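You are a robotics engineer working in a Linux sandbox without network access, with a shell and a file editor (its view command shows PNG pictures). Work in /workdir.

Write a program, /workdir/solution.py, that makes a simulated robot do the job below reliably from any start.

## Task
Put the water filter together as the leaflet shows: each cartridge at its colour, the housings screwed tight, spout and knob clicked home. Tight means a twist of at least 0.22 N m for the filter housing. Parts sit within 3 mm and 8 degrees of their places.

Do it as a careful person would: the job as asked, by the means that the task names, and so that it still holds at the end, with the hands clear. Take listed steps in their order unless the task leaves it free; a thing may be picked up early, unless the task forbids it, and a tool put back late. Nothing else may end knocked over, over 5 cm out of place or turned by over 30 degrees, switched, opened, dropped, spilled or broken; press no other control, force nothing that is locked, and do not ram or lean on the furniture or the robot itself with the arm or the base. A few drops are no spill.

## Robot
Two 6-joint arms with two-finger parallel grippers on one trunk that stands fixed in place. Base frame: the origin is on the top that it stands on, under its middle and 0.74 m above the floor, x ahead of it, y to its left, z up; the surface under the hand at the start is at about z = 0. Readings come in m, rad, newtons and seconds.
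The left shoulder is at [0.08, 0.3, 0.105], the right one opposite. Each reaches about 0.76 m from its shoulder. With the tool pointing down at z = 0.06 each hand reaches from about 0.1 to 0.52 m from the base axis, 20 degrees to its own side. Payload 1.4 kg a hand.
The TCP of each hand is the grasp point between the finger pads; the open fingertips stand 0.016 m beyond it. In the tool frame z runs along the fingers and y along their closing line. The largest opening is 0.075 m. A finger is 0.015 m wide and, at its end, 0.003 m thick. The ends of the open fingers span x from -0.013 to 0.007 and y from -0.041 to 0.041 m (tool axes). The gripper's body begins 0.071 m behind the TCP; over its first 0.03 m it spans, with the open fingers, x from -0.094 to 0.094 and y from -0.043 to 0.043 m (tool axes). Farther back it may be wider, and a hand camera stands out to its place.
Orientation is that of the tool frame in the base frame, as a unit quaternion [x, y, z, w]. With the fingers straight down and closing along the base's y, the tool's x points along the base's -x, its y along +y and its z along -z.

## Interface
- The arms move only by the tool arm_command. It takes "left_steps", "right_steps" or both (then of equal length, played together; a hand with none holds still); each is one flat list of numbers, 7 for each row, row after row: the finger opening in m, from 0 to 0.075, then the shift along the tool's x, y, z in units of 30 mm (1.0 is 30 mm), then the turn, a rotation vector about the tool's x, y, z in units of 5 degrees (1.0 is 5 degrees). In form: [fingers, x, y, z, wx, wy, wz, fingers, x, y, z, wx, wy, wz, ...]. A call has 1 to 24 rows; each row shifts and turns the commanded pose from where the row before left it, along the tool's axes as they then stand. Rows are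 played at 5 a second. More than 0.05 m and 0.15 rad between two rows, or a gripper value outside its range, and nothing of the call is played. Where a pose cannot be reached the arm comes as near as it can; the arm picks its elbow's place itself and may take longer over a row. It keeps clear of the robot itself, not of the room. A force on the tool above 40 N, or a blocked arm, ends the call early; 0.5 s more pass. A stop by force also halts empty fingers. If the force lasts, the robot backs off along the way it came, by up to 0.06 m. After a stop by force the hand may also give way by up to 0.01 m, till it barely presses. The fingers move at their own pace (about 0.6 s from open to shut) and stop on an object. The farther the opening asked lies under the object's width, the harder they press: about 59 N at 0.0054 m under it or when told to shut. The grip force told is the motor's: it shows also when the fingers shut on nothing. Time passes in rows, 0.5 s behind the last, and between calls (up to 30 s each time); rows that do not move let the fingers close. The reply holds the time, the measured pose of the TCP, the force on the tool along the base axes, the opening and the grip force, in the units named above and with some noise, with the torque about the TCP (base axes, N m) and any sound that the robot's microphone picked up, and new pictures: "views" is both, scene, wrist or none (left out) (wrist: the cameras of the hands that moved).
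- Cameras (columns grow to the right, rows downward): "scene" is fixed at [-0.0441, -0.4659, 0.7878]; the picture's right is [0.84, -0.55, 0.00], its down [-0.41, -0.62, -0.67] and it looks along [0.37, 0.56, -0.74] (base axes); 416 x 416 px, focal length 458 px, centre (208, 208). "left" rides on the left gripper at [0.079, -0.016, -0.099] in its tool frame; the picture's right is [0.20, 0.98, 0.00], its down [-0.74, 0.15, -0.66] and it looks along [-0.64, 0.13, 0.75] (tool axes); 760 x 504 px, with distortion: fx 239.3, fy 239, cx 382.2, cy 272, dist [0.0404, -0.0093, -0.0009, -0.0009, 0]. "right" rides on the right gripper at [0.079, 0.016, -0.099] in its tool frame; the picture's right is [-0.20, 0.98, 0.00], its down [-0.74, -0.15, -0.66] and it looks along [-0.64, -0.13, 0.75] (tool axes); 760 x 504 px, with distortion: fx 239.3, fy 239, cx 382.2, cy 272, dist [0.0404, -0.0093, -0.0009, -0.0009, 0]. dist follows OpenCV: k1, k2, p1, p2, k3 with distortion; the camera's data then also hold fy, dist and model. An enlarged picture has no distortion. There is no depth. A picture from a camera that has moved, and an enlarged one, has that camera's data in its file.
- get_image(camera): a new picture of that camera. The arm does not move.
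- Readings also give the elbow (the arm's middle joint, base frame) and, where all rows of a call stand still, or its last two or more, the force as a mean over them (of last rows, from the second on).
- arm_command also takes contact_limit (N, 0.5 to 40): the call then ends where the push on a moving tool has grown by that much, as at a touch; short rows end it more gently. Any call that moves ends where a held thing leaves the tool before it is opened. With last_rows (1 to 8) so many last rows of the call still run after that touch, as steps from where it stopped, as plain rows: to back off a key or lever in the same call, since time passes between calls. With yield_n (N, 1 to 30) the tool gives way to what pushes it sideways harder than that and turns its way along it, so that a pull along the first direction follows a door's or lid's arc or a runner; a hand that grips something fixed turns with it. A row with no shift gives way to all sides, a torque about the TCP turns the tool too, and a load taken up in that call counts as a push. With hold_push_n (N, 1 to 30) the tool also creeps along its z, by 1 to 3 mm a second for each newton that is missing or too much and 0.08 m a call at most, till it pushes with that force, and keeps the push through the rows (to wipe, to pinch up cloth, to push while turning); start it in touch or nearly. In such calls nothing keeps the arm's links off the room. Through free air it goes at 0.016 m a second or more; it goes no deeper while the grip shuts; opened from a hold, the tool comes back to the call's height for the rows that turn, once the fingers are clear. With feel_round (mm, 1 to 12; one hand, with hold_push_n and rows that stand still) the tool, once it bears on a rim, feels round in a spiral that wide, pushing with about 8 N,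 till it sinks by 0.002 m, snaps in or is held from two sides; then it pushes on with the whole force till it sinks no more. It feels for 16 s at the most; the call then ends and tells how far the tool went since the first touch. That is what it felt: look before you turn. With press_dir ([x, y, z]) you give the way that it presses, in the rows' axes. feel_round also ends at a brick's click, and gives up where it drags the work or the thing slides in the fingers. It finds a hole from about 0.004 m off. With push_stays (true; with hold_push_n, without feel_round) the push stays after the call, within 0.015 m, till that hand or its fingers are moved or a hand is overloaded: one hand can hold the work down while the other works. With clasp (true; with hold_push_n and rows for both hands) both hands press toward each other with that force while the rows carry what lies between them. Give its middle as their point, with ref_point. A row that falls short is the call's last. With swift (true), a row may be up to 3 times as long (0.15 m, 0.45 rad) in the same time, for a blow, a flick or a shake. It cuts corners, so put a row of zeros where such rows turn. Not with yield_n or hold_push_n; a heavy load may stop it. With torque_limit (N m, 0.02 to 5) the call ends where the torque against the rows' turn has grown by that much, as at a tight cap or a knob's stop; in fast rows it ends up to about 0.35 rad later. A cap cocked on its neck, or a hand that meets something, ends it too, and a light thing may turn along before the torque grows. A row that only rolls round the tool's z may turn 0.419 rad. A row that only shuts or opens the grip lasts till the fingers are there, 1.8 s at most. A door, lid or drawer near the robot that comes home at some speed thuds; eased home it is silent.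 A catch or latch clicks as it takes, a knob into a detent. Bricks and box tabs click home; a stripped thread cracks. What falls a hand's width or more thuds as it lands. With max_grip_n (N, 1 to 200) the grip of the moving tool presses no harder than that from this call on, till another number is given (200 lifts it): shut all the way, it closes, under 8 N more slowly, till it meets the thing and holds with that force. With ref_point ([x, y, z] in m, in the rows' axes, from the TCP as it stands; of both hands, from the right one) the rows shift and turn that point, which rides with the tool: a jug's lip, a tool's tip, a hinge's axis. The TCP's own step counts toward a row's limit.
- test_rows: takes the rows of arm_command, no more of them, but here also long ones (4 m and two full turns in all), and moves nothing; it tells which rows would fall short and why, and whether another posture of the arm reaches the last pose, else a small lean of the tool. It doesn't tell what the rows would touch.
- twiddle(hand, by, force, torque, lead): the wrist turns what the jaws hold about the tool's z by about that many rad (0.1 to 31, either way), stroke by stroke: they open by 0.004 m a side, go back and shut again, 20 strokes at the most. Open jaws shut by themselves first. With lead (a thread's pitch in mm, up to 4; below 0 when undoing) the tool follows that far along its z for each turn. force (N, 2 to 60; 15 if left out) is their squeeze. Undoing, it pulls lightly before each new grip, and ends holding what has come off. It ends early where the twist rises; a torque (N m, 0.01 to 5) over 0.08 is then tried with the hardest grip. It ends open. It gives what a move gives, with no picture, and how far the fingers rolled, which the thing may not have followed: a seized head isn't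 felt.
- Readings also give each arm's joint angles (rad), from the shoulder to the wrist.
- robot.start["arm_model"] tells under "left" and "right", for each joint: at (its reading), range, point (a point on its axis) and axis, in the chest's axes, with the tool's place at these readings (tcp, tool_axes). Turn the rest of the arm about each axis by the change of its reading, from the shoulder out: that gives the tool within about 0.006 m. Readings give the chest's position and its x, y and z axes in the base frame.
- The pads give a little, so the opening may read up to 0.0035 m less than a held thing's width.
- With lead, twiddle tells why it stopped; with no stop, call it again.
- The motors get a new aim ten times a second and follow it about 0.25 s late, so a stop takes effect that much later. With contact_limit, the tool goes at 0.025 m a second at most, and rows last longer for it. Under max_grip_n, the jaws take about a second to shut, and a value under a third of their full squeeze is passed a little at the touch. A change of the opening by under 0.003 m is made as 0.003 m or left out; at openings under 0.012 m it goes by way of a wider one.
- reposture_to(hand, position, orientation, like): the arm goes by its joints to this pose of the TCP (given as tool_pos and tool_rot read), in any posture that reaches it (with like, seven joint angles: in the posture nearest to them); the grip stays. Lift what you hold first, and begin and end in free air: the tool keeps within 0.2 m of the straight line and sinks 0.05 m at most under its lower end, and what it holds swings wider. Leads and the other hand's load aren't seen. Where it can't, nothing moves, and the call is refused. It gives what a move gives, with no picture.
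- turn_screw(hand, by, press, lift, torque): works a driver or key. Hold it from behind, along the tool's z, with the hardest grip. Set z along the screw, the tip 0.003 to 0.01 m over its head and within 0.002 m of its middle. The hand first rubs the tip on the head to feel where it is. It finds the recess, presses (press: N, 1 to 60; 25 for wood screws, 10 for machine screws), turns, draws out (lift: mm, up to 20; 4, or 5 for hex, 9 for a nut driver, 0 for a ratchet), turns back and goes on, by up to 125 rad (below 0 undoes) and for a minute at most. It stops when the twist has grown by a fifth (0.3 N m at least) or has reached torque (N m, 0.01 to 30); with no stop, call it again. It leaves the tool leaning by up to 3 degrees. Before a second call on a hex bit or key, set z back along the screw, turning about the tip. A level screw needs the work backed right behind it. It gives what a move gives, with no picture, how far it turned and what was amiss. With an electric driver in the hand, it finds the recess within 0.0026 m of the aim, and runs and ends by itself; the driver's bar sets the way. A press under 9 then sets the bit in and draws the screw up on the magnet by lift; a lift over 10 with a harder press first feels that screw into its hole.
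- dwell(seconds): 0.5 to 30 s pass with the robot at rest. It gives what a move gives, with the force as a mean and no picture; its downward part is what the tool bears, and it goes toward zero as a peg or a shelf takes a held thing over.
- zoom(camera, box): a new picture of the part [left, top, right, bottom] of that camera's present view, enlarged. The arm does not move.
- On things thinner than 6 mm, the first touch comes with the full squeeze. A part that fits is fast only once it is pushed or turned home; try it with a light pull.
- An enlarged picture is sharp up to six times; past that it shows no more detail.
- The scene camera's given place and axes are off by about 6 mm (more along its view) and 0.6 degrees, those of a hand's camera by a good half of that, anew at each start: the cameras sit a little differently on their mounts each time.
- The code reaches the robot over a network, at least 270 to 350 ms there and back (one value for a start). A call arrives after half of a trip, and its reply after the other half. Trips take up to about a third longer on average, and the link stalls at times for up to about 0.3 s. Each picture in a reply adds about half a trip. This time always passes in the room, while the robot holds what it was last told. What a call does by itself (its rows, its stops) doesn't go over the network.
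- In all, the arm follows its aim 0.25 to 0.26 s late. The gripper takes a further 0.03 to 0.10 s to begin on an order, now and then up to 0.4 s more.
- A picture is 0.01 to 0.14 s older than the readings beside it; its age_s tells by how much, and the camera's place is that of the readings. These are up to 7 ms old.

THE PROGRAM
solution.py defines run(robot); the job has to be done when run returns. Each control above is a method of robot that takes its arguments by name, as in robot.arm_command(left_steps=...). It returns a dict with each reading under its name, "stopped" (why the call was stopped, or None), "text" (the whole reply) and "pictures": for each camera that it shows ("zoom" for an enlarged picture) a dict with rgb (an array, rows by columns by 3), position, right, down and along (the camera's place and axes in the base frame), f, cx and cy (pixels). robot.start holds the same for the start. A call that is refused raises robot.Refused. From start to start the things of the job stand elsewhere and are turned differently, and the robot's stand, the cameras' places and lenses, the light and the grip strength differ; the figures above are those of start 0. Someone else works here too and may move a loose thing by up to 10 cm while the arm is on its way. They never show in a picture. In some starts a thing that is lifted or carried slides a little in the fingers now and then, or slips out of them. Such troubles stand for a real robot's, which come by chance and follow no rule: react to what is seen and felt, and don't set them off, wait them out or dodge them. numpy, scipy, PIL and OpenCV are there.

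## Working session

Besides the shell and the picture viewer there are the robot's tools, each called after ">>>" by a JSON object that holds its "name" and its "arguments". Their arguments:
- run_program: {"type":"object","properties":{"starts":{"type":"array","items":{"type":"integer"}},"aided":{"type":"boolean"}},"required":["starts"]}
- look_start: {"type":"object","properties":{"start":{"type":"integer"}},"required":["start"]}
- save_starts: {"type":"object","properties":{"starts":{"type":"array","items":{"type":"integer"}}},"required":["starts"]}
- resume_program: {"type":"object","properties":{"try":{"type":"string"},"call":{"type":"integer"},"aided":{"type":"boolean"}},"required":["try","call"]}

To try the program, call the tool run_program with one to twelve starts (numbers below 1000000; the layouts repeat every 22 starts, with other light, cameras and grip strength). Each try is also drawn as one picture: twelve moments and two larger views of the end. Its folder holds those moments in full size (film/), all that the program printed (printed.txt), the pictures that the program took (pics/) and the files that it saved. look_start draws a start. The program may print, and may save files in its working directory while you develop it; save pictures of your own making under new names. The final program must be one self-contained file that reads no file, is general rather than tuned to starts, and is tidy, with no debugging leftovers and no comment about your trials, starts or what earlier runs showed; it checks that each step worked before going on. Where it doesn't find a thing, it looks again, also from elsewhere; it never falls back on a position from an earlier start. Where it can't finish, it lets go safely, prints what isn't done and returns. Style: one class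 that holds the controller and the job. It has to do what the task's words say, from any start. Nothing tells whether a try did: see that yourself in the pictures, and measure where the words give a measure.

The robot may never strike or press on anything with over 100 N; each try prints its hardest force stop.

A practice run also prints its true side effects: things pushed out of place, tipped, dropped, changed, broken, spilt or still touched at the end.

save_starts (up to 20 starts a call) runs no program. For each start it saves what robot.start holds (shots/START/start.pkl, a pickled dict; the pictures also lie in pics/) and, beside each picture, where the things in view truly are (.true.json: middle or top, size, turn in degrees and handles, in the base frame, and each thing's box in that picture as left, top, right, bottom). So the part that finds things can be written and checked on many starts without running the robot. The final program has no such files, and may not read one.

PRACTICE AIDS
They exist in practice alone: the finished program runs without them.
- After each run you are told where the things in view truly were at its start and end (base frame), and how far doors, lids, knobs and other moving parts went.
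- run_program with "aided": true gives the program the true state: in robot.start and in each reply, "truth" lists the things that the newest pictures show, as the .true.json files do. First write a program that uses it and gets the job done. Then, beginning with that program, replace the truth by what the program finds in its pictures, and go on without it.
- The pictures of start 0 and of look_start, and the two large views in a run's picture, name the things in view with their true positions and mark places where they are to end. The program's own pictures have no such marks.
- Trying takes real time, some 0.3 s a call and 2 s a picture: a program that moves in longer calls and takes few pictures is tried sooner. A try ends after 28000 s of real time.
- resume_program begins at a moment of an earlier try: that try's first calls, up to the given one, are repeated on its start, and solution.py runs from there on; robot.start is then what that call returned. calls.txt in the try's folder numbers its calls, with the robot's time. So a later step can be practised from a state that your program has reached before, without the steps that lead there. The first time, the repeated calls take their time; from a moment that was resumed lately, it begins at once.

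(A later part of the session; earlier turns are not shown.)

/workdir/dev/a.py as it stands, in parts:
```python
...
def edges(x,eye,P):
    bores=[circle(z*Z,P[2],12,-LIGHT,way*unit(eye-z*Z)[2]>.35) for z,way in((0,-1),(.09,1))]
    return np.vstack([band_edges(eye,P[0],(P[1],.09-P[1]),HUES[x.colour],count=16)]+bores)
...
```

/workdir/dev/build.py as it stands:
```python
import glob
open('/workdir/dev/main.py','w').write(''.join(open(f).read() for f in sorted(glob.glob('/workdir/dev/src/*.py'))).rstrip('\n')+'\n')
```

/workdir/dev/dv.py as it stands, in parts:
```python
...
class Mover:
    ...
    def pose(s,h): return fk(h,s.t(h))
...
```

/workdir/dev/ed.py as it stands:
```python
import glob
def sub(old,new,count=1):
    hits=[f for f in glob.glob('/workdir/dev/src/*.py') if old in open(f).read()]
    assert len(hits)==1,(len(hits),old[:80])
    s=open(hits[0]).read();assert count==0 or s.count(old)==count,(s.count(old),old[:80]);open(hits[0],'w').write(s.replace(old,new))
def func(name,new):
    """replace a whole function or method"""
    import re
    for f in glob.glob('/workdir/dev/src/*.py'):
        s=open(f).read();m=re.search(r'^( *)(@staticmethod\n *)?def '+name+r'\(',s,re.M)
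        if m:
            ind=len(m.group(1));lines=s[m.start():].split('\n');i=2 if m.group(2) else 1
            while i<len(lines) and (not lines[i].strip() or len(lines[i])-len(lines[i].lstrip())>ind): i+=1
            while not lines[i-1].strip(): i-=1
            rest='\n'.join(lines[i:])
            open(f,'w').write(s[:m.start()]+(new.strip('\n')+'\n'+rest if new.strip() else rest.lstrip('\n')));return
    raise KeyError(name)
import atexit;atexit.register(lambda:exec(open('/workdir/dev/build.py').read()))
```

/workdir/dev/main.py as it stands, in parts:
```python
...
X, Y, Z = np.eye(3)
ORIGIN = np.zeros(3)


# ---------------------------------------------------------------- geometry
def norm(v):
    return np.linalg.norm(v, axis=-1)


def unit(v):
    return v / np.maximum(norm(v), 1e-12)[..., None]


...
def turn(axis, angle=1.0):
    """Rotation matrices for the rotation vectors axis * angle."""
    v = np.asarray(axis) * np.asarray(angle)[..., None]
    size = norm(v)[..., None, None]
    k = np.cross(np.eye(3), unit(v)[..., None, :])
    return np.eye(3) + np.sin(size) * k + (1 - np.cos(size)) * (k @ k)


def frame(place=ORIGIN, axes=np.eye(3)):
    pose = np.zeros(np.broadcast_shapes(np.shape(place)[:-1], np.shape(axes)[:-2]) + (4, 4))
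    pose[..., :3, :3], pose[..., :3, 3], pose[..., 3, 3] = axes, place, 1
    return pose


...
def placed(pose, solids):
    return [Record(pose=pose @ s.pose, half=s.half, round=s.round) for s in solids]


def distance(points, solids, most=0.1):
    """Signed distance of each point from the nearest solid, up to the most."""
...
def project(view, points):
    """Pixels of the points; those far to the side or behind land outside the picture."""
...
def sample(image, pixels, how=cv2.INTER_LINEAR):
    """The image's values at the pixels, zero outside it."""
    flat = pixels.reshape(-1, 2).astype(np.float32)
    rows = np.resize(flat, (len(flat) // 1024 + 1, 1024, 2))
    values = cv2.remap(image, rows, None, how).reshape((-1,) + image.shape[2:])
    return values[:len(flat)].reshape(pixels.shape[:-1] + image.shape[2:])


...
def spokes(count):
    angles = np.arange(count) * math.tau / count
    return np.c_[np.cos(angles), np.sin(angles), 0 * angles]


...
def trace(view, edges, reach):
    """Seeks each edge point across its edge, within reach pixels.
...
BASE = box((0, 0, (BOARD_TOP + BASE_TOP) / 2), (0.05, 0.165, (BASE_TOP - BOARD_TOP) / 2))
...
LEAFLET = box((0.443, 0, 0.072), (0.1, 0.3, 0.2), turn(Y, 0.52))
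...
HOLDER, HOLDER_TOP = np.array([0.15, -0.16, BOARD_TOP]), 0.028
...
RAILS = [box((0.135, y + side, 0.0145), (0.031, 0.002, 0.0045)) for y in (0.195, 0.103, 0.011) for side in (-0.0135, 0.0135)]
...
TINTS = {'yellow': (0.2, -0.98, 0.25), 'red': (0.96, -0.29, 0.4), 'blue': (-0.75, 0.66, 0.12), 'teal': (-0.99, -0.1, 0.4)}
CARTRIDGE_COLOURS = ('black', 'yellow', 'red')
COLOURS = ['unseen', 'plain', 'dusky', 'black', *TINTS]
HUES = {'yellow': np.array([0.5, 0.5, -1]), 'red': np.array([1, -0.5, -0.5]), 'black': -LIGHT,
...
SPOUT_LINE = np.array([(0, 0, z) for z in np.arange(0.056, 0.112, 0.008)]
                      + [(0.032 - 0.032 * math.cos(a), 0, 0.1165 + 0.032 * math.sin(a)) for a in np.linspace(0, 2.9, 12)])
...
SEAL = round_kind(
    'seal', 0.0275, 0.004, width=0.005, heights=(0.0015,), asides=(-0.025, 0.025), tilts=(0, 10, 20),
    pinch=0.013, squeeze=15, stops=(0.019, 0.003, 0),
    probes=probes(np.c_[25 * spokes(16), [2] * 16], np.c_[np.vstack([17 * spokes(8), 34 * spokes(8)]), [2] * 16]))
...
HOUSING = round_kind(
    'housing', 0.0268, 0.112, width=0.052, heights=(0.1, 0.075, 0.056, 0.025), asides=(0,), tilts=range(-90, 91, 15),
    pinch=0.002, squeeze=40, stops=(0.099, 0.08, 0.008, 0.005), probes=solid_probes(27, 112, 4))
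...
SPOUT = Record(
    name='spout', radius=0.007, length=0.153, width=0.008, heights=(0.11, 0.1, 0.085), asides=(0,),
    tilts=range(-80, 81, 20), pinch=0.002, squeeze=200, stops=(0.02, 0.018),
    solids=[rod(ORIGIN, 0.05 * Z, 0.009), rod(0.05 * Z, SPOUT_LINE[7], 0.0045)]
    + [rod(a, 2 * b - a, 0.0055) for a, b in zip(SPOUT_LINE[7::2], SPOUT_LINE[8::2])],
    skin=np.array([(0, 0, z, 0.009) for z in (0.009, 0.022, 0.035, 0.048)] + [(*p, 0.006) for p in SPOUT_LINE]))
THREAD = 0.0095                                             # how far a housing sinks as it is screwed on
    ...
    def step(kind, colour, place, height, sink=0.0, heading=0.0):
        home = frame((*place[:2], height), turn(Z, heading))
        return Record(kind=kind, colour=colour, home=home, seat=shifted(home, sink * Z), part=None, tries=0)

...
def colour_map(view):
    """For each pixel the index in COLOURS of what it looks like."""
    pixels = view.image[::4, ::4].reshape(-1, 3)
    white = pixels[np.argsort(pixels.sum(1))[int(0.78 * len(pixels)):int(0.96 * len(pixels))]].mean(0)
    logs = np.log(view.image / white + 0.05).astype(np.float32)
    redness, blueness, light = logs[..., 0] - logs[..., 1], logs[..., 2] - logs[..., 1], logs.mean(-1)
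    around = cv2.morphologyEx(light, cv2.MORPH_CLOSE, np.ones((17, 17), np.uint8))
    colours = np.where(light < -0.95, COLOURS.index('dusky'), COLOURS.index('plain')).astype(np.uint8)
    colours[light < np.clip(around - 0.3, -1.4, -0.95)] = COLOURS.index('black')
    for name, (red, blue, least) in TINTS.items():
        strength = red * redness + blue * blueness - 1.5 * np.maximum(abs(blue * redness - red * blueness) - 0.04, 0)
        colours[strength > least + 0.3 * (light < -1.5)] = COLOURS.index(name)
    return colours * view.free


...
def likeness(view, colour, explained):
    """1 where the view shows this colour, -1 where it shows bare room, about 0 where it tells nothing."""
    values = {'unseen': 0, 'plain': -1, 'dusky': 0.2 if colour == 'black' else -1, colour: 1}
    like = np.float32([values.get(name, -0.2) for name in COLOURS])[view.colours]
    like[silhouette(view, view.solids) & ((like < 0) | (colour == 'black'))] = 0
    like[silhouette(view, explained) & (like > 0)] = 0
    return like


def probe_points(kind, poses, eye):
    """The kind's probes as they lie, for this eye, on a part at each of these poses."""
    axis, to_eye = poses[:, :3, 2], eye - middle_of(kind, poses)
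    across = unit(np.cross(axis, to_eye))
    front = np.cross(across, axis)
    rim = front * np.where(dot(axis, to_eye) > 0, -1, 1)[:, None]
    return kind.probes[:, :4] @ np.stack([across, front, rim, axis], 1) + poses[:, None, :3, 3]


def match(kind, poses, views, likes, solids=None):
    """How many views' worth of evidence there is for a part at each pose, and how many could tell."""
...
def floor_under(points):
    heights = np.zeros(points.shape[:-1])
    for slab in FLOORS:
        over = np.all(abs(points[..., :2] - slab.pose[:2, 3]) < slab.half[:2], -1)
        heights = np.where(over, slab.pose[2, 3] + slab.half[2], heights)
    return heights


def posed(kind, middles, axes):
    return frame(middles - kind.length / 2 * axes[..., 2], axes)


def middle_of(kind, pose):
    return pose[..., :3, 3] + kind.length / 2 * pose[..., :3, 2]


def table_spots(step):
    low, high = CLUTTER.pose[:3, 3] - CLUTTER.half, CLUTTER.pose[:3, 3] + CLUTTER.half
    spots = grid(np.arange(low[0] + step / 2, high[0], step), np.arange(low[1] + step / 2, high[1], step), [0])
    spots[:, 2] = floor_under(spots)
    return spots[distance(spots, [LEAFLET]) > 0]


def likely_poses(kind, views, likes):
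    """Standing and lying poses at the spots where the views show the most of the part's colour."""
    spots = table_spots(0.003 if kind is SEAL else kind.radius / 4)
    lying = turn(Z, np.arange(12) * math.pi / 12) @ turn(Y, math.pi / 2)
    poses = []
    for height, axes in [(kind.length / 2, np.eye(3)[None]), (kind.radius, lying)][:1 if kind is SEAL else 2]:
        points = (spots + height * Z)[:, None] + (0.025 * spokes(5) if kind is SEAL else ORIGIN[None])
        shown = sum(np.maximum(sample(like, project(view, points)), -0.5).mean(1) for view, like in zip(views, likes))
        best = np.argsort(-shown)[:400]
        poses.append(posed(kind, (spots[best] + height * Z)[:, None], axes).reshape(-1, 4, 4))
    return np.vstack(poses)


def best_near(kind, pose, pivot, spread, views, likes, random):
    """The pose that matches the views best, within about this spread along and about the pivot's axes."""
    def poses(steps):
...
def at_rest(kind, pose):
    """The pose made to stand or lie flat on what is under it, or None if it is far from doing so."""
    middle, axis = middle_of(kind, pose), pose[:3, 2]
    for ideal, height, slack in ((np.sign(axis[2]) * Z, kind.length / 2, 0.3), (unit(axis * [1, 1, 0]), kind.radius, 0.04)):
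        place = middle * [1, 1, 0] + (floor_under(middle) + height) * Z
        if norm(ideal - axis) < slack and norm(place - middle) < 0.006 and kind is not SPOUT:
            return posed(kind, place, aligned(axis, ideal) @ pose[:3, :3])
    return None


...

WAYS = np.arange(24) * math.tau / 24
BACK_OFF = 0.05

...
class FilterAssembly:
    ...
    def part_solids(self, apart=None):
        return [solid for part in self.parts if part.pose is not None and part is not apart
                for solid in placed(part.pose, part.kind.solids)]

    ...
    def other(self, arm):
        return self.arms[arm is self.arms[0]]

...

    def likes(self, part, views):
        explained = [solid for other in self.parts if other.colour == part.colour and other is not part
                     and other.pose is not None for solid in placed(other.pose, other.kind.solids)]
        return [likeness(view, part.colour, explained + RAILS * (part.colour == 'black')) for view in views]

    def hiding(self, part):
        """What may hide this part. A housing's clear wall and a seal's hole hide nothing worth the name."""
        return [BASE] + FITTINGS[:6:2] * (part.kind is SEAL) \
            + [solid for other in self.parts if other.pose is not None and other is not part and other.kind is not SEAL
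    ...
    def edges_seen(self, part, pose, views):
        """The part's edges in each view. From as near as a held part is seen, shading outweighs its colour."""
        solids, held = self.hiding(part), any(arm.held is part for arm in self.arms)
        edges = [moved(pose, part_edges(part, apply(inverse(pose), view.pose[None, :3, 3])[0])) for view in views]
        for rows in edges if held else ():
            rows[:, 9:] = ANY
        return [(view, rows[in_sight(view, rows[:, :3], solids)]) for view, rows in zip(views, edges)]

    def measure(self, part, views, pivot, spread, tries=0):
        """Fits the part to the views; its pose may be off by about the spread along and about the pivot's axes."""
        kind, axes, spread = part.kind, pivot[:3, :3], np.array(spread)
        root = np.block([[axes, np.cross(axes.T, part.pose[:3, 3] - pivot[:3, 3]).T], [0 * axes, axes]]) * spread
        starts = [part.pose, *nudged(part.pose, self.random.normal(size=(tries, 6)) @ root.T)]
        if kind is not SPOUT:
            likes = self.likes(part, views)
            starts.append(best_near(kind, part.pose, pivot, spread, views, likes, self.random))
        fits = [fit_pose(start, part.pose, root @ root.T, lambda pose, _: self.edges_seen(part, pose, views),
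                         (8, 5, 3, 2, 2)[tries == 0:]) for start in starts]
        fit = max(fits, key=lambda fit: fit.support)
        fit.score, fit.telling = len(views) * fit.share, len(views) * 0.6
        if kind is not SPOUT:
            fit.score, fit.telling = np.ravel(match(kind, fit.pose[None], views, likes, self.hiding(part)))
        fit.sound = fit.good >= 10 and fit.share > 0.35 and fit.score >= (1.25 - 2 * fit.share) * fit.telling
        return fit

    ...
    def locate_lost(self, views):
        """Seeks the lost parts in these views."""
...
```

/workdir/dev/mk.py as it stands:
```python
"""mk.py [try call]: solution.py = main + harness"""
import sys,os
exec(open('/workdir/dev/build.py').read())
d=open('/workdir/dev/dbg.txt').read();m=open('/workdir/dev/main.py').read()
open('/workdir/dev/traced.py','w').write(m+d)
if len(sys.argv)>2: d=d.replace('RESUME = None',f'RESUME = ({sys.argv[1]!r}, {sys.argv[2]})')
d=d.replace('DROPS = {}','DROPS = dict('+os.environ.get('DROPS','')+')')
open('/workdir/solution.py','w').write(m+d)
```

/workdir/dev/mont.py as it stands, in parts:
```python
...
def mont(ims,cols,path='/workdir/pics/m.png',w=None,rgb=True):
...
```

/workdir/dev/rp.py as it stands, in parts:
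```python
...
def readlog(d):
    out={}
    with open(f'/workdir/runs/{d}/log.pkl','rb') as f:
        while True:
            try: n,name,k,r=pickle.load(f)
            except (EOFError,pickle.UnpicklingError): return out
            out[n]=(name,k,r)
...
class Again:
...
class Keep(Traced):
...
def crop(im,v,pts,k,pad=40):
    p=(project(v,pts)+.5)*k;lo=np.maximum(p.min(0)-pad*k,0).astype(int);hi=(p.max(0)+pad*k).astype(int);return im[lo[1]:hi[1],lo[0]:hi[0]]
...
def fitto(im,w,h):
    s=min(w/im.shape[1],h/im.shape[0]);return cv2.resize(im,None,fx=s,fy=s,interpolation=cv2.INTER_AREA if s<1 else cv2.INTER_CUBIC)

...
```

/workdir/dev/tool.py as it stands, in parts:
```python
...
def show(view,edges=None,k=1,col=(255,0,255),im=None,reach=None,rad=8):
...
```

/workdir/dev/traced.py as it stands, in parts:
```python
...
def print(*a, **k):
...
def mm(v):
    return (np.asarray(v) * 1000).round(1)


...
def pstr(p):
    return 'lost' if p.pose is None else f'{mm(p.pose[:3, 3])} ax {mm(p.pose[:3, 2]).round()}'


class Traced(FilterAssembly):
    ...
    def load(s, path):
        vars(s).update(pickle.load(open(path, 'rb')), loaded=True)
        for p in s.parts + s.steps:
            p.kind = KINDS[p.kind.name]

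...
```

```bash
cd /workdir/dev; cat > w1.py <<'EOF'
from rp import *
ims=[]
for d in ['039_start14','040_start14','041_start14']:
    views,T,st,sol=pickle.load(open(f'/workdir/runs/{d}/views.pkl','rb'))
    t=[t for t in T if 'spout' in t['name']][0];print(t)
    c=np.array(t['centre'])-[.279,.046,0]
    for v in views[:4]:
        pixels = v.image[::4, ::4].reshape(-1, 3)
        white = pixels[np.argsort(pixels.sum(1))[int(0.78 * len(pixels)):int(0.96 * len(pixels))]].mean(0)
        light=np.log(v.image/white+.05).astype(np.float32).mean(-1)
        th=light-cv2.morphologyEx(light,cv2.MORPH_OPEN,np.ones((17,17),np.uint8))
        im=show(v,None,3)
        m=cv2.resize(np.clip(th*500,0,255).astype(np.uint8),None,fx=3,fy=3,interpolation=cv2.INTER_NEAREST)
        m=np.dstack([m,m,m])
        ims.append(fitto(crop(im,v,c+.1*spokes(8),3,5),250,250))
        ims.append(fitto(crop(m,v,c+.1*spokes(8),3,5),250,250))
mont(ims,6)
EOF
python w1.py
```

```text
{'name': 'filter spout', 'centre': [0.463, -0.114, 0.017], 'size': [0.076, 0.018, 0.153], 'yaw': 81.0, 'tilt': 93, 'foot_top_z': [0.004, 0.03]}
{'name': 'filter spout', 'centre': [0.332, -0.214, 0.018], 'size': [0.076, 0.018, 0.153], 'yaw': -59.0, 'tilt': 92, 'foot_top_z': [0.005, 0.03]}
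{'name': 'filter spout', 'centre': [0.441, -0.144, 0.018], 'size': [0.076, 0.018, 0.153], 'yaw': -143.0, 'tilt': 93, 'foot_top_z': [0.005, 0.031]}
```

View /workdir/pics/m.png

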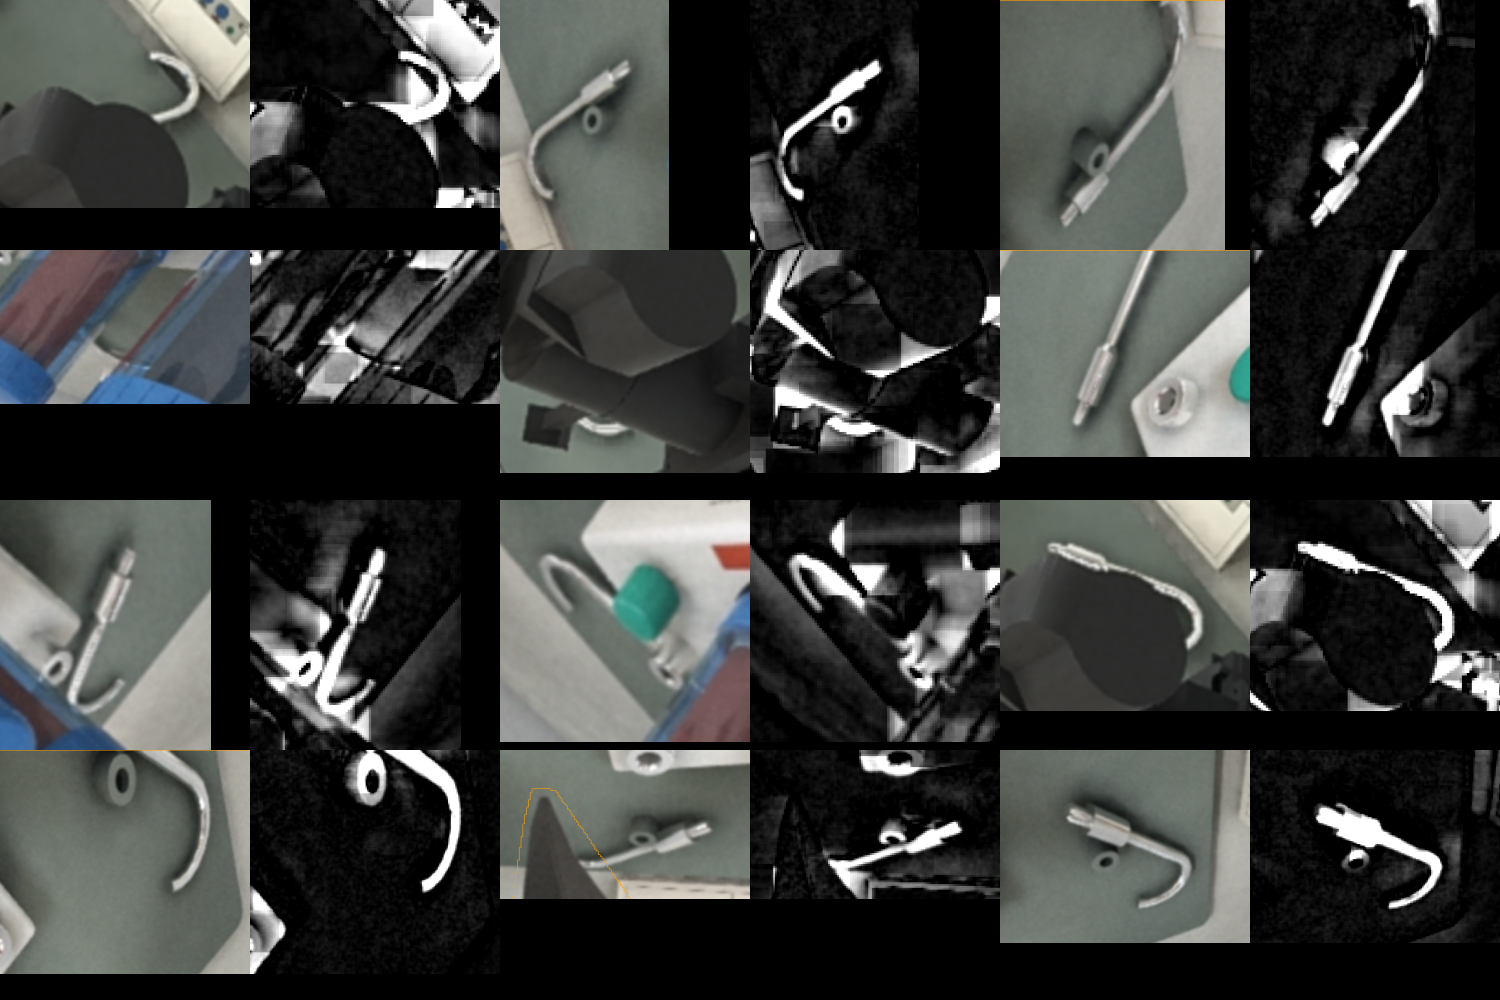

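```bash
cd /workdir/dev; cat > e.py <<'EOF'
from ed import *
sub("COLOURS = ['unseen', 'plain', 'dusky', 'black', *TINTS]","COLOURS = ['unseen', 'plain', 'dusky', 'black', 'chrome', *TINTS]")
sub("""    around = cv2.morphologyEx(light, cv2.MORPH_CLOSE, np.ones((17, 17), np.uint8))
""","""    around, ground = (cv2.morphologyEx(light, how, np.ones((17, 17), np.uint8)) for how in (cv2.MORPH_CLOSE, cv2.MORPH_OPEN))
""")
sub("""    colours[light < np.clip(around""","""    colours[light > ground + 0.17] = COLOURS.index('chrome')
    colours[light < np.clip(around""")
sub("'plain': -1, 'dusky'","'plain': -1, 'chrome': -1, 'dusky'")
sub("""    skin=np.array([(0, 0, z, 0.009) for z in (0.009, 0.022, 0.035, 0.048)] + [(*p, 0.006) for p in SPOUT_LINE]))""",
"""    skin=np.array([(0, 0, z, 0.009) for z in (0.009, 0.022, 0.035, 0.048)] + [(*p, 0.006) for p in SPOUT_LINE]),
    probes=probes([(0, 0, 0, z) for z in (6, 20, 30, 40)] + [(x, 0, 0, z) for x, _, z in 1000 * SPOUT_LINE[1::2]],
                  [(x, 0, 0, z) for x in (-11, 11) for z in (6, 60, 80, 100, 120)] + [(0, 0, 0, -10), (0, 0, 0, 150)]
                  + [(32, 0, 0, 137), (32, 0, 0, 160), (52, 0, 0, 122), (75, 0, 0, 126)]))""")
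sub("""    across = unit(np.cross(axis, to_eye))
    front""","""    across = poses[:, :3, 0] if kind is SPOUT else unit(np.cross(axis, to_eye))
    front""")
func('likely_poses','''
def likely_poses(kind, views, likes):
    """Standing and lying poses at the spots where the views show the most of the part's colour."""
    spots = table_spots(0.003 if kind in (SEAL, SPOUT) else kind.radius / 4)
    standing, lying = np.eye(3)[None], turn(Z, WAYS[:12]) @ turn(Y, math.pi / 2)
    if kind is SPOUT:
        lying = np.vstack([turn(Z, np.arange(48) * math.tau / 48) @ turn(X, side * math.pi / 2) for side in (1, -1)])
    poses = []
    for height, axes in [(kind.length / 2, standing)] * (kind is not SPOUT) + [(kind.radius, lying)] * (kind is not SEAL):
        points = (spots + height * Z)[:, None] + (0.025 * spokes(5) if kind is SEAL else ORIGIN[None])
        shown = sum(np.maximum(sample(like, project(view, points)), -0.5).mean(1) for view, like in zip(views, likes))
        best = np.argsort(-shown)[:400]
        poses.append(posed(kind, (spots[best] + height * Z)[:, None], axes).reshape(-1, 4, 4))
    return np.vstack(poses)
''')
sub("WAYS = np.arange(24) * math.tau / 24\nBACK_OFF","BACK_OFF")
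sub("ORIGIN = np.zeros(3)\n","ORIGIN = np.zeros(3)\nWAYS = np.arange(24) * math.tau / 24\n")
sub("""    middle, axis = middle_of(kind, pose), pose[:3, 2]
    for ideal, height, slack in ((np.sign(axis[2]) * Z, kind.length / 2, 0.3), (unit(axis * [1, 1, 0]), kind.radius, 0.04)):
        place = middle * [1, 1, 0] + (floor_under(middle) + height) * Z
        if norm(ideal - axis) < slack and norm(place - middle) < 0.006 and kind is not SPOUT:
""","""    middle, axis = middle_of(kind, pose), pose[:3, 1 if kind is SPOUT else 2]
    upright, level = np.sign(axis[2]) * Z, unit(axis * [1, 1, 0])
    ways = [(upright, kind.radius, 0.15)] if kind is SPOUT else [(upright, kind.length / 2, 0.3), (level, kind.radius, 0.04)]
    for ideal, height, slack in ways:
        place = middle * [1, 1, 0] + (floor_under(middle) + height) * Z
        if norm(ideal - axis) < slack and norm(place - middle) < 0.006:
""")
sub("""        if kind is not SPOUT:
            likes = self.likes(part, views)
""","""        by_colour = kind is not SPOUT or middle_of(kind, part.pose)[2] < 0.03      # chrome stands out only on the board
        if by_colour:
            likes = self.likes(part, views)
""")
sub("""        if kind is not SPOUT:
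            fit.score, fit.telling = np.ravel""","""        if by_colour:
            fit.score, fit.telling = np.ravel""")
func('guesses','''
    def best_heading(self, part, place, views):
        """The spout standing at this place, turned so that it explains the most edges."""
        poses = frame(place, turn(Z, WAYS) @ turn(Y, 0.06))
        traces = [[trace(view, edges, 2) for view, edges in self.edges_seen(part, pose, views) if len(edges)] for pose in poses]
        return poses[np.argmax([sum(np.sum(found & (abs(off) < 1.5)) for off, _, found in t) for t in traces])]

    def guesses(self, part, views):
        """The most likely poses of a lost part: the best standing one, the best lying one and the best seat."""
        kind, likes = part.kind, self.likes(part, views)
        poses = likely_poses(kind, views, likes)
        poses = poses[distance(middle_of(kind, poses), [BASE] + self.part_solids(part)) > 0.4 * min(kind.radius, kind.length)]
        seats = np.array([step.seat if kind is HOUSING else step.home for step in self.steps if step.kind is kind])
        groups = [poses[poses[:, 2, 2] > 0.5], poses[poses[:, 2, 2] < 0.5]] + [seats] * (kind is not SPOUT)
        best = [group[np.argmax(match(kind, group, views, likes)[0])] for group in groups if len(group)]
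        return best + [self.best_heading(part, place, views) for place in (HOLDER, seats[0, :3, 3]) if kind is SPOUT]
''')
EOF
python e.py; cat > w2.py <<'EOF'
from rp import *
ims=[]
for d in ['039_start14','040_start14','041_start14']:
    views,T,st,sol=pickle.load(open(f'/workdir/runs/{d}/views.pkl','rb'))
    t=[t for t in T if 'spout' in t['name']][0];print(t)
    c=np.array(t['centre'])-[.279,.046,0]
    log=readlog(d);n=max(int(re.findall(r'state(\d+)',f)[0]) for f in glob.glob(f'/workdir/runs/{d}/state*.pkl'))
    j=Keep(Again(log,n,n));j.views={};j.fits=[];j.load(f'/workdir/runs/{d}/state{n}.pkl')
    part=[p for p in j.parts if p.kind is SPOUT][0]
    for v in views: v.colours=colour_map(v)
    for k in (1,2,3,4,7):
        part.pose=None;t0=time.time()
        j.locate_lost(views[:k]);print('--',k,pstr(part),mm(c),mm(middle_of(SPOUT,part.pose)+.029*part.pose[:3,0]) if part.pose is not None else part.last_place,round(time.time()-t0,1))
EOF
python w2.py 2>&1 | sed -E 's/ +/ /g' | cut -c1-170
```

```text
{'name': 'filter spout', 'centre': [0.463, -0.114, 0.017], 'size': [0.076, 0.018, 0.153], 'yaw': 81.0, 'tilt': 93, 'foot_top_z': [0.004, 0.03]}
 measure chrome spout n1 good 0 share 0.00 score 0.22/0.44 UNSOUND [91.3 91.6 17. ] ax [-259. 966. 0.] moved [0. 0. 0.] 
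 measure chrome spout n1 good 5 share 0.38 score 0.38/0.60 UNSOUND [ 158.5 -161.7 9.3] ax [-64. 1. 998.] moved [-0.4 0.7 -0.7] 
 measure chrome spout n1 good 0 share 0.00 score 0.00/0.60 UNSOUND [ 20. -138. 46.] ax [ 60. 0. 998.] moved [0. 0. 0.] 
-- 1 lost [ 184. -160. 17.] [ 0.0204 -0.1395 0.03 ] 1.6
 measure chrome spout n2 good 68 share 0.52 score -0.38/1.58 UNSOUND [ 132.6 -185.4 22.8] ax [992. -90. -84.] moved [-1. -0.8 -0.6] 
 measure chrome spout n2 good 54 share 0.38 score 0.75/1.20 [ 153.5 -168.1 10.9] ax [ -7. 144. 990.] moved [-0.3 -0.4 0.3] 
 measure chrome spout n2 good 33 share 0.31 score 0.62/1.20 UNSOUND [ 19. -141.2 45.7] ax [-19. 104. 994.] moved [-0.2 0.8 -0.6] 
-- 2 lost [ 184. -160. 17.] [ 0.153 -0.1571 0.0866] 2.0
 measure chrome spout n3 good 181 share 0.76 score 1.83/2.39 [ 102.4 -175.1 21.1] ax [ 985. -164. -44.] moved [1.2 3.9 0.8] 
 measure chrome spout n3 good 73 share 0.28 score 0.83/1.80 UNSOUND [ 153.9 -165.6 11.6] ax [ 20. 99. 995.] moved [ 2.2 -1.3 1.3] 
 measure chrome spout n3 good 43 share 0.27 score 0.80/1.80 UNSOUND [ 19.9 -142.2 44.6] ax [-29. 112. 993.] moved [-0. 0.5 -1.8] 
-- 3 [ 102.3 -175.1 17. ] ax [ 986. -164. 0.] [ 184. -160. 17.] [ 182.5 -159. 17. ] 3.2
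 measure chrome spout n4 good 0 share 0.00 score 0.42/0.81 UNSOUND [-314.8 -632.8 7. ] ax [500. 866. 0.] moved [0. 0. 0.] 
 measure chrome spout n4 good 70 share 0.23 score 0.92/2.40 UNSOUND [ 154.1 -166. 11.6] ax [ 18. 103. 994.] moved [ 2.2 -1.4 1.3] 
 measure chrome spout n4 good 49 share 0.21 score 0.85/2.40 UNSOUND [ 18.8 -139.7 48.3] ax [-47. 38. 998.] moved [-0.4 0. 2.3] 
-- 4 lost [ 184. -160. 17.] [ 0.1777 -0.1876 0.017 ] 4.1
 measure chrome spout n7 good 493 share 0.81 score 4.31/5.37 [ 103.1 -175.7 21.1] ax [ 987. -157. -44.] moved [2.1 3.8 0.7] 
 measure chrome spout n7 good 183 share 0.29 score 2.05/4.20 UNSOUND [ 154.3 -164.5 11.7] ax [ -8. 73. 997.] moved [ 2.5 -3.4 1.7] 
 measure chrome spout n7 good 129 share 0.26 score 1.80/4.20 UNSOUND [ 20.2 -140.4 45.7] ax [-54. 57. 997.] moved [-0.7 -1.3 -0.4] 
-- 7 [ 103. -175.8 17. ] ax [ 988. -156. 0.] [ 184. -160. 17.] [ 183.1 -159.1 17. ] 7.8
{'name': 'filter spout', 'centre': [0.332, -0.214, 0.018], 'size': [0.076, 0.018, 0.153], 'yaw': -59.0, 'tilt': 92, 'foot_top_z': [0.005, 0.03]}
 measure chrome spout n1 good 0 share 0.00 score 0.50/0.64 UNSOUND [ -15.8 -356.3 7. ] ax [ 708. -706. 0.] moved [-0.2 0.2 -0. ] 
 measure chrome spout n1 good 9 share 0.47 score 0.47/0.60 UNSOUND [ 159.5 -162.1 9.2] ax [-78. 8. 997.] moved [-0.5 0.9 -0.9] 
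 measure chrome spout n1 good 0 share 0.00 score 0.00/0.60 UNSOUND [ 20. -138. 46.] ax [ 60. 0. 998.] moved [0. 0. 0.] 
-- 1 lost [ 53. -260. 18.] [ 0.0202 -0.1381 0.03 ] 1.7
 measure chrome spout n2 good 23 share 0.85 score 0.18/0.46 [ 42.9 183.1 27.6] ax [1000. -3. -26.] moved [-0.1 -0.7 -0.4] 
 measure chrome spout n2 good 42 share 0.29 score 0.59/1.20 UNSOUND [ 157. -165.3 9.8] ax [-41. 114. 993.] moved [ 0.6 0.2 -0.6] 
 measure chrome spout n2 good 30 share 0.25 score 0.51/1.20 UNSOUND [ 23.2 -138.3 45.8] ax [-20. 53. 998.] moved [-0.7 -0.3 -0.2] 
-- 2 lost [ 53. -260. 18.] [ 0.0202 -0.1381 0.03 ] 2.0
 measure chrome spout n3 good 142 share 0.82 score 1.17/1.56 [ 101.8 -195. 21.2] ax [-849. -528. -40.] moved [-1.6 1.1 1.2] 
 measure chrome spout n3 good 67 share 0.25 score 0.75/1.80 UNSOUND [ 154. -163.2 11.5] ax [ 14. 80. 997.] moved [ 1.8 -0.3 1.4] 
 measure chrome spout n3 good 47 share 0.23 score 0.69/1.80 UNSOUND [ 22.4 -137.6 48.5] ax [-14. 38. 999.] moved [-1. -0.7 2.6] 
-- 3 [ 101.8 -195. 17. ] ax [-849. -528. 0.] [ 53. -260. 18.] [ 52.2 -260. 17. ] 3.6
 measure chrome spout n4 good 110 share 0.58 score 0.39/1.42 [ 117.9 -193.7 13. ] ax [-884. -465. 46.] moved [-0.2 1.2 -0.4] 
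 measure chrome spout n4 good 70 share 0.22 score 0.89/2.40 UNSOUND [ 154. -163.4 11.5] ax [ 14. 86. 996.] moved [ 1.8 -0.1 1.4] 
 measure chrome spout n4 good 70 share 0.26 score 1.03/2.40 UNSOUND [ 21.5 -136.9 46.6] ax [ 23. 38. 999.] moved [ 1. -0. 0.6] 
-- 4 lost [ 53. -260. 18.] [ 0.0369 -0.2354 0.017 ] 4.9
 measure chrome spout n7 good 365 share 0.78 score 3.30/3.97 [ 101.6 -194.8 21.4] ax [-851. -524. -39.] moved [-2. 1.6 1.4] 
 measure chrome spout n7 good 141 share 0.22 score 1.52/4.20 UNSOUND [ 153.2 -160.5 12.3] ax [ 31. 32. 999.] moved [ 2.3 -1.3 2.3] 
 measure chrome spout n7 good 129 share 0.24 score 1.68/4.20 UNSOUND [ 20.8 -136.4 47. ] ax [ 23. 29. 999.] moved [ 0.3 -0.2 1.1] 
-- 7 [ 101.6 -194.7 17. ] ax [-851. -525. 0.] [ 53. -260. 18.] [ 51.7 -259.6 17. ] 7.8
{'name': 'filter spout', 'centre': [0.441, -0.144, 0.018], 'size': [0.076, 0.018, 0.153], 'yaw': -143.0, 'tilt': 93, 'foot_top_z': [0.005, 0.031]}
 measure chrome spout n1 good 0 share 0.00 score 0.09/0.41 UNSOUND [94.3 91.6 17. ] ax [-259. 966. 0.] moved [0. 0. 0.] 
 measure chrome spout n1 good 7 share 0.33 score 0.33/0.60 UNSOUND [ 150. -159.6 10. ] ax [ 43. 36. 998.] moved [ 0.1 -0.1 -0. ] 
 measure chrome spout n1 good 0 share 0.00 score 0.00/0.60 UNSOUND [ 20. -138. 46.] ax [ 60. 0. 998.] moved [0. 0. 0.] 
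-- 1 lost [ 162. -190. 18.] [ 0.0211 -0.1372 0.03 ] 1.6
 measure chrome spout n2 good 65 share 1.00 score 1.32/1.32 [ 142.1 -112. 21.1] ax [ 590. -805. -64.] moved [-1.3 -0. -0.9] 
 measure chrome spout n2 good 26 share 0.24 score 0.48/1.20 UNSOUND [ 154.7 -157.4 10.3] ax [ -5. -2. 1000.] moved [ 1.1 -0.7 0.4] 
 measure chrome spout n2 good 26 share 0.25 score 0.50/1.20 UNSOUND [ 17.2 -137.9 45.6] ax [ 33. 69. 997.] moved [ 0.9 0.9 -0.5] 
-- 2 [ 141.9 -111.9 17. ] ax [ 592. -806. 0.] [ 162. -190. 18.] [ 163.8 -190.7 17. ] 2.0
 measure chrome spout n3 good 112 share 0.78 score 1.92/2.05 [ 138.6 -110.1 21.7] ax [ 602. -797. -51.] moved [-0.9 -3.5 0.8] 
 measure chrome spout n3 good 60 share 0.33 score 0.99/1.80 UNSOUND [ 151.5 -158.8 9.1] ax [-85. -36. 996.] moved [-1. 0.7 -1.1] 
 measure chrome spout n3 good 57 share 0.29 score 0.87/1.80 UNSOUND [ 18.1 -136. 45.7] ax [ 18. 31. 999.] moved [ 0.7 -0.1 -0.2] 
-- 3 [ 138.5 -110. 17. ] ax [ 603. -798. 0.] [ 162. -190. 18.] [ 161.5 -188.5 17. ] 3.5
 measure chrome spout n4 good 219 share 0.82 score 2.97/3.04 [ 139.8 -110.5 20.8] ax [ 598. -800. -46.] moved [-0. -1.2 0.3] 
 measure chrome spout n4 good 78 share 0.26 score 1.05/2.40 UNSOUND [ 151. -158.3 10.3] ax [-75. -42. 996.] moved [-0.8 0.8 0.2] 
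 measure chrome spout n4 good 73 share 0.23 score 0.93/2.40 UNSOUND [ 19.6 -135.4 45.7] ax [-69. -14. 998.] moved [-1.7 -0.8 -0.4] 
-- 4 [ 139.7 -110.5 17. ] ax [ 599. -801. 0.] [ 162. -190. 18.] [ 162.3 -189.1 17. ] 4.4
 measure chrome spout n7 good 401 share 0.84 score 4.54/4.82 [ 139.3 -110.4 20.7] ax [ 602. -797. -44.] moved [-0.2 -0.9 0.3] 
 measure chrome spout n7 good 136 share 0.25 score 1.78/4.20 UNSOUND [ 152.7 -158.3 12.8] ax [ 15. 44. 999.] moved [2.7 0.6 2.8] 
 measure chrome spout n7 good 121 share 0.22 score 1.51/4.20 UNSOUND [ 20.1 -135.4 46.5] ax [-51. 19. 998.] moved [-0.5 0.8 0.5] 
-- 7 [ 139.2 -110.4 17. ] ax [ 603. -798. -0.] [ 162. -190. 18.] [ 162.2 -188.9 17. ] 8.0
```

```bash
cd /workdir/dev; grep -h "measure chrome spout n[0-9][0-9]" /workdir/runs/03[3-6]*/trace.txt /workdir/runs/03[3-6]*/printed.txt 2>/dev/null | sed -E 's/ +/ /g' | cut -c1-90 | head -30; cat > e.py <<'EOF'
from ed import *
sub("""    middle, axis = middle_of(kind, pose), pose[:3, 1 if kind is SPOUT else 2]
    upright, level = np.sign(axis[2]) * Z, unit(axis * [1, 1, 0])
    ways = [(upright, kind.radius, 0.15)] if kind is SPOUT else [(upright, kind.length / 2, 0.3), (level, kind.radius, 0.04)]
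    for ideal, height, slack in ways:
        place = middle * [1, 1, 0] + (floor_under(middle) + height) * Z
        if norm(ideal - axis) < slack and norm(place - middle) < 0.006:
""","""    middle, axis = middle_of(kind, pose), pose[:3, 2]
    for ideal, height, slack in ((np.sign(axis[2]) * Z, kind.length / 2, 0.3), (unit(axis * [1, 1, 0]), kind.radius, 0.04)):
        place = middle * [1, 1, 0] + (floor_under(middle) + height) * Z
        if norm(ideal - axis) < slack and norm(place - middle) < 0.006 and kind is not SPOUT:
""")
sub("((like < 0) | (colour == 'black'))","((like < 0) | (colour in ('black', 'chrome')))")
func('likes','''
    def likes(self, part, views):
        """Where the views show the part's colour, but for where other things explain that."""
        explained = [solid for other in self.parts if part.colour in (other.colour, 'chrome') and other is not part
                     and other.pose is not None for solid in placed(other.pose, other.kind.solids)]
        explained += {'black': RAILS, 'chrome': RAILS + [BASE, LEAFLET]}.get(part.colour, [])
        return [likeness(view, part.colour, explained) for view in views]
''')
sub("turn(X, side * math.pi / 2) for side in (1, -1)])","turn(X, side * 1.615) for side in (1, -1)])")
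EOF
python e.py; python w2.py 2>&1 | grep -E "^--|name" | sed -E 's/ +/ /g' | cut -c1-170
```

```text
 measure chrome spout n15 good 829 share 0.65 score 9.78/9.00 [ 149.8 -159.7 12.6] ax [ 1.
 measure chrome spout n15 good 818 share 0.66 score 9.87/9.00 [ 150.2 -159.1 12.3] ax [ -7
 measure chrome spout n15 good 869 share 0.60 score 9.06/9.00 [ 150.5 -159.5 11.9] ax [ -4
 measure chrome spout n15 good 787 share 0.63 score 9.39/9.00 [ 150.8 -159.7 11.6] ax [ -3
 measure chrome spout n15 good 934 share 0.66 score 9.95/9.00 [ 149.9 -159.7 12.6] ax [ 1.
 measure chrome spout n15 good 825 share 0.64 score 9.65/9.00 [ 150.8 -159.4 12.2] ax [-19
 measure chrome spout n15 good 994 share 0.68 score 10.24/9.00 [ 150.6 -159.5 11.6] ax [ -
 measure chrome spout n15 good 903 share 0.67 score 10.06/9.00 [ 150.2 -159.7 12.1] ax [ 0
 measure chrome spout n15 good 905 share 0.66 score 9.96/9.00 [ 150.7 -159.4 12.4] ax [-14
 measure chrome spout n15 good 767 share 0.64 score 9.53/9.00 [ 150.1 -158.9 12.1] ax [ 8.
 measure chrome spout n15 good 737 share 0.62 score 9.24/9.00 [ 150.5 -158.7 12.6] ax [ 6.
 measure chrome spout n15 good 831 share 0.63 score 9.44/9.00 [ 150.8 -159.5 12.2] ax [-17
 measure chrome spout n15 good 678 share 0.64 score 9.58/9.00 [ 150.2 -159.6 12.6] ax [-10
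 measure chrome spout n15 good 855 share 0.62 score 9.23/9.00 [ 149.7 -158.7 12.2] ax [ -5
 measure chrome spout n15 good 754 share 0.59 score 8.81/9.00 [ 150.4 -158.8 12. ] ax [ -6
 measure chrome spout n15 good 666 share 0.63 score 9.49/9.00 [ 150.5 -159.5 12.6] ax [-14
{'name': 'filter spout', 'centre': [0.463, -0.114, 0.017], 'size': [0.076, 0.018, 0.153], 'yaw': 81.0, 'tilt': 93, 'foot_top_z': [0.004, 0.03]}
-- 1 lost [ 184. -160. 17.] [ 0.0204 -0.1395 0.03 ] 1.7
-- 2 lost [ 184. -160. 17.] [ 0.153 -0.1571 0.0866] 2.3
-- 3 lost [ 184. -160. 17.] [ 0.1778 -0.1876 0.0178] 3.8
-- 4 lost [ 184. -160. 17.] [ 0.179 -0.1874 0.0181] 4.9
-- 7 [ 103.1 -175.7 21. ] ax [ 987. -155. -40.] [ 184. -160. 17.] [ 183.1 -159. 16.4] 7.7
{'name': 'filter spout', 'centre': [0.332, -0.214, 0.018], 'size': [0.076, 0.018, 0.153], 'yaw': -59.0, 'tilt': 92, 'foot_top_z': [0.005, 0.03]}
-- 1 lost [ 53. -260. 18.] [ 0.0202 -0.1381 0.03 ] 1.4
-- 2 lost [ 53. -260. 18.] [ 0.039 -0.2361 0.0157] 2.0
-- 3 [ 101.9 -195. 21.1] ax [-847. -530. -42.] [ 53. -260. 18.] [ 52.5 -260.1 18.4] 3.6
-- 4 [ 101.8 -194.9 21.7] ax [-847. -529. -46.] [ 53. -260. 18.] [ 52.3 -260. 18.7] 4.6
-- 7 [ 101.7 -194.8 21.4] ax [-851. -524. -39.] [ 53. -260. 18.] [ 51.7 -259.5 18.5] 7.6
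{'name': 'filter spout', 'centre': [0.441, -0.144, 0.018], 'size': [0.076, 0.018, 0.153], 'yaw': -143.0, 'tilt': 93, 'foot_top_z': [0.005, 0.031]}
-- 1 lost [ 162. -190. 18.] [ 0.0211 -0.1372 0.03 ] 1.4
-- 2 lost [ 162. -190. 18.] [ 0.1849 -0.1708 0.0167] 2.0
-- 3 lost [ 162. -190. 18.] [ 0.1849 -0.1708 0.0167] 3.8
-- 4 [ 139.8 -110.6 20.9] ax [ 598. -800. -47.] [ 162. -190. 18.] [ 162.3 -189.2 18. ] 4.5
-- 7 [ 139.4 -110.5 20.7] ax [ 601. -798. -44.] [ 162. -190. 18.] [ 162.3 -189. 17.5] 9.2
```

```bash
cd /workdir/dev; grep -h "measure chrome spout n[12] " /workdir/runs/03[3-8]*/trace.txt /workdir/runs/03[3-6]*/printed.txt 2>/dev/null | sed -E 's/ +/ /g' | awk '{print $8}' | sort -n | tr '\n' ' '
```

```text
0.51 0.58 0.59 0.62 0.65 0.66 0.67 0.67 0.68 0.69 0.69 0.69 0.70 0.70 0.71 0.71 0.71 0.72 0.72 0.72 0.72 0.73 0.73 0.74 0.74 0.74 0.74 0.75 0.76 0.77 0.79 0.79 0.80 0.81 0.81 0.82 0.83 0.83 0.83 0.83 0.85 0.85 0.86 0.86 
```

```bash
cd /workdir/dev; cat > e.py <<'EOF'
from ed import *
sub("len(views) * fit.share, len(views) * 0.6","len(views) * (2 * fit.share - 0.6), len(views) * 0.6")
EOF
python e.py; DROPS="spout=1" python mk.py 036_start14 769
```

```text
(no output)
```

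>>> {"name": "resume_program", "arguments": {"try": "036_start14", "call": 769, "aided": true}}

```text
start 14: the program ran to its end; ended at 1954 s after 118 calls; force stops 0; side effects: none; picture: runs/042_start14/film.png
truly, at the start (base frame, m): housing seal middle [0.415, 0.24, 0.021], turned -90.0 degrees; sediment cartridge middle [0.27, 0.265, 0.055], turned 117.0 degrees; housing seal middle [0.415, 0.148, 0.021], turned -90.0 degrees; carbon cartridge middle [0.378, 0.321, 0.055], turned 76.0 degrees; housing seal middle [0.415, 0.056, 0.021], turned -90.0 degrees; ceramic cartridge middle [0.226, 0.367, 0.055], turned 85.0 degrees; filter housing middle [0.169, -0.255, 0.034], turned -130.0 degrees; filter housing middle [0.302, -0.195, 0.037], turned 144.0 degrees; filter spout middle [0.43, -0.148, 0.087], turned -90.0 degrees; flow knob middle [0.509, -0.069, 0.021], turned 180.0 degrees; grey filter board middle [0.355, 0.045, 0.014], turned -90.0 degrees; water filter base middle [0.28, 0.045, 0.046], turned -90.0 degrees; leaflet middle [0.638, 0.055, 0.133], turned -90.0 degrees
truly, at the end (base frame, m): sediment cartridge middle [0.279, 0.166, 0.107], turned 102.0 degrees; carbon cartridge middle [0.279, 0.084, 0.107], turned 31.0 degrees; housing seal middle [0.279, 0.084, 0.048], turned -106.0 degrees; ceramic cartridge middle [0.279, 0.002, 0.107], turned -19.0 degrees; filter housing middle [0.279, 0.166, 0.106], turned -55.0 degrees; filter housing middle [0.279, 0.084, 0.106], turned -107.0 degrees; filter housing middle [0.279, 0.002, 0.106], turned 152.0 degrees; filter spout middle [0.298, -0.121, 0.125], turned -91.0 degrees
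The filter is put together.
```

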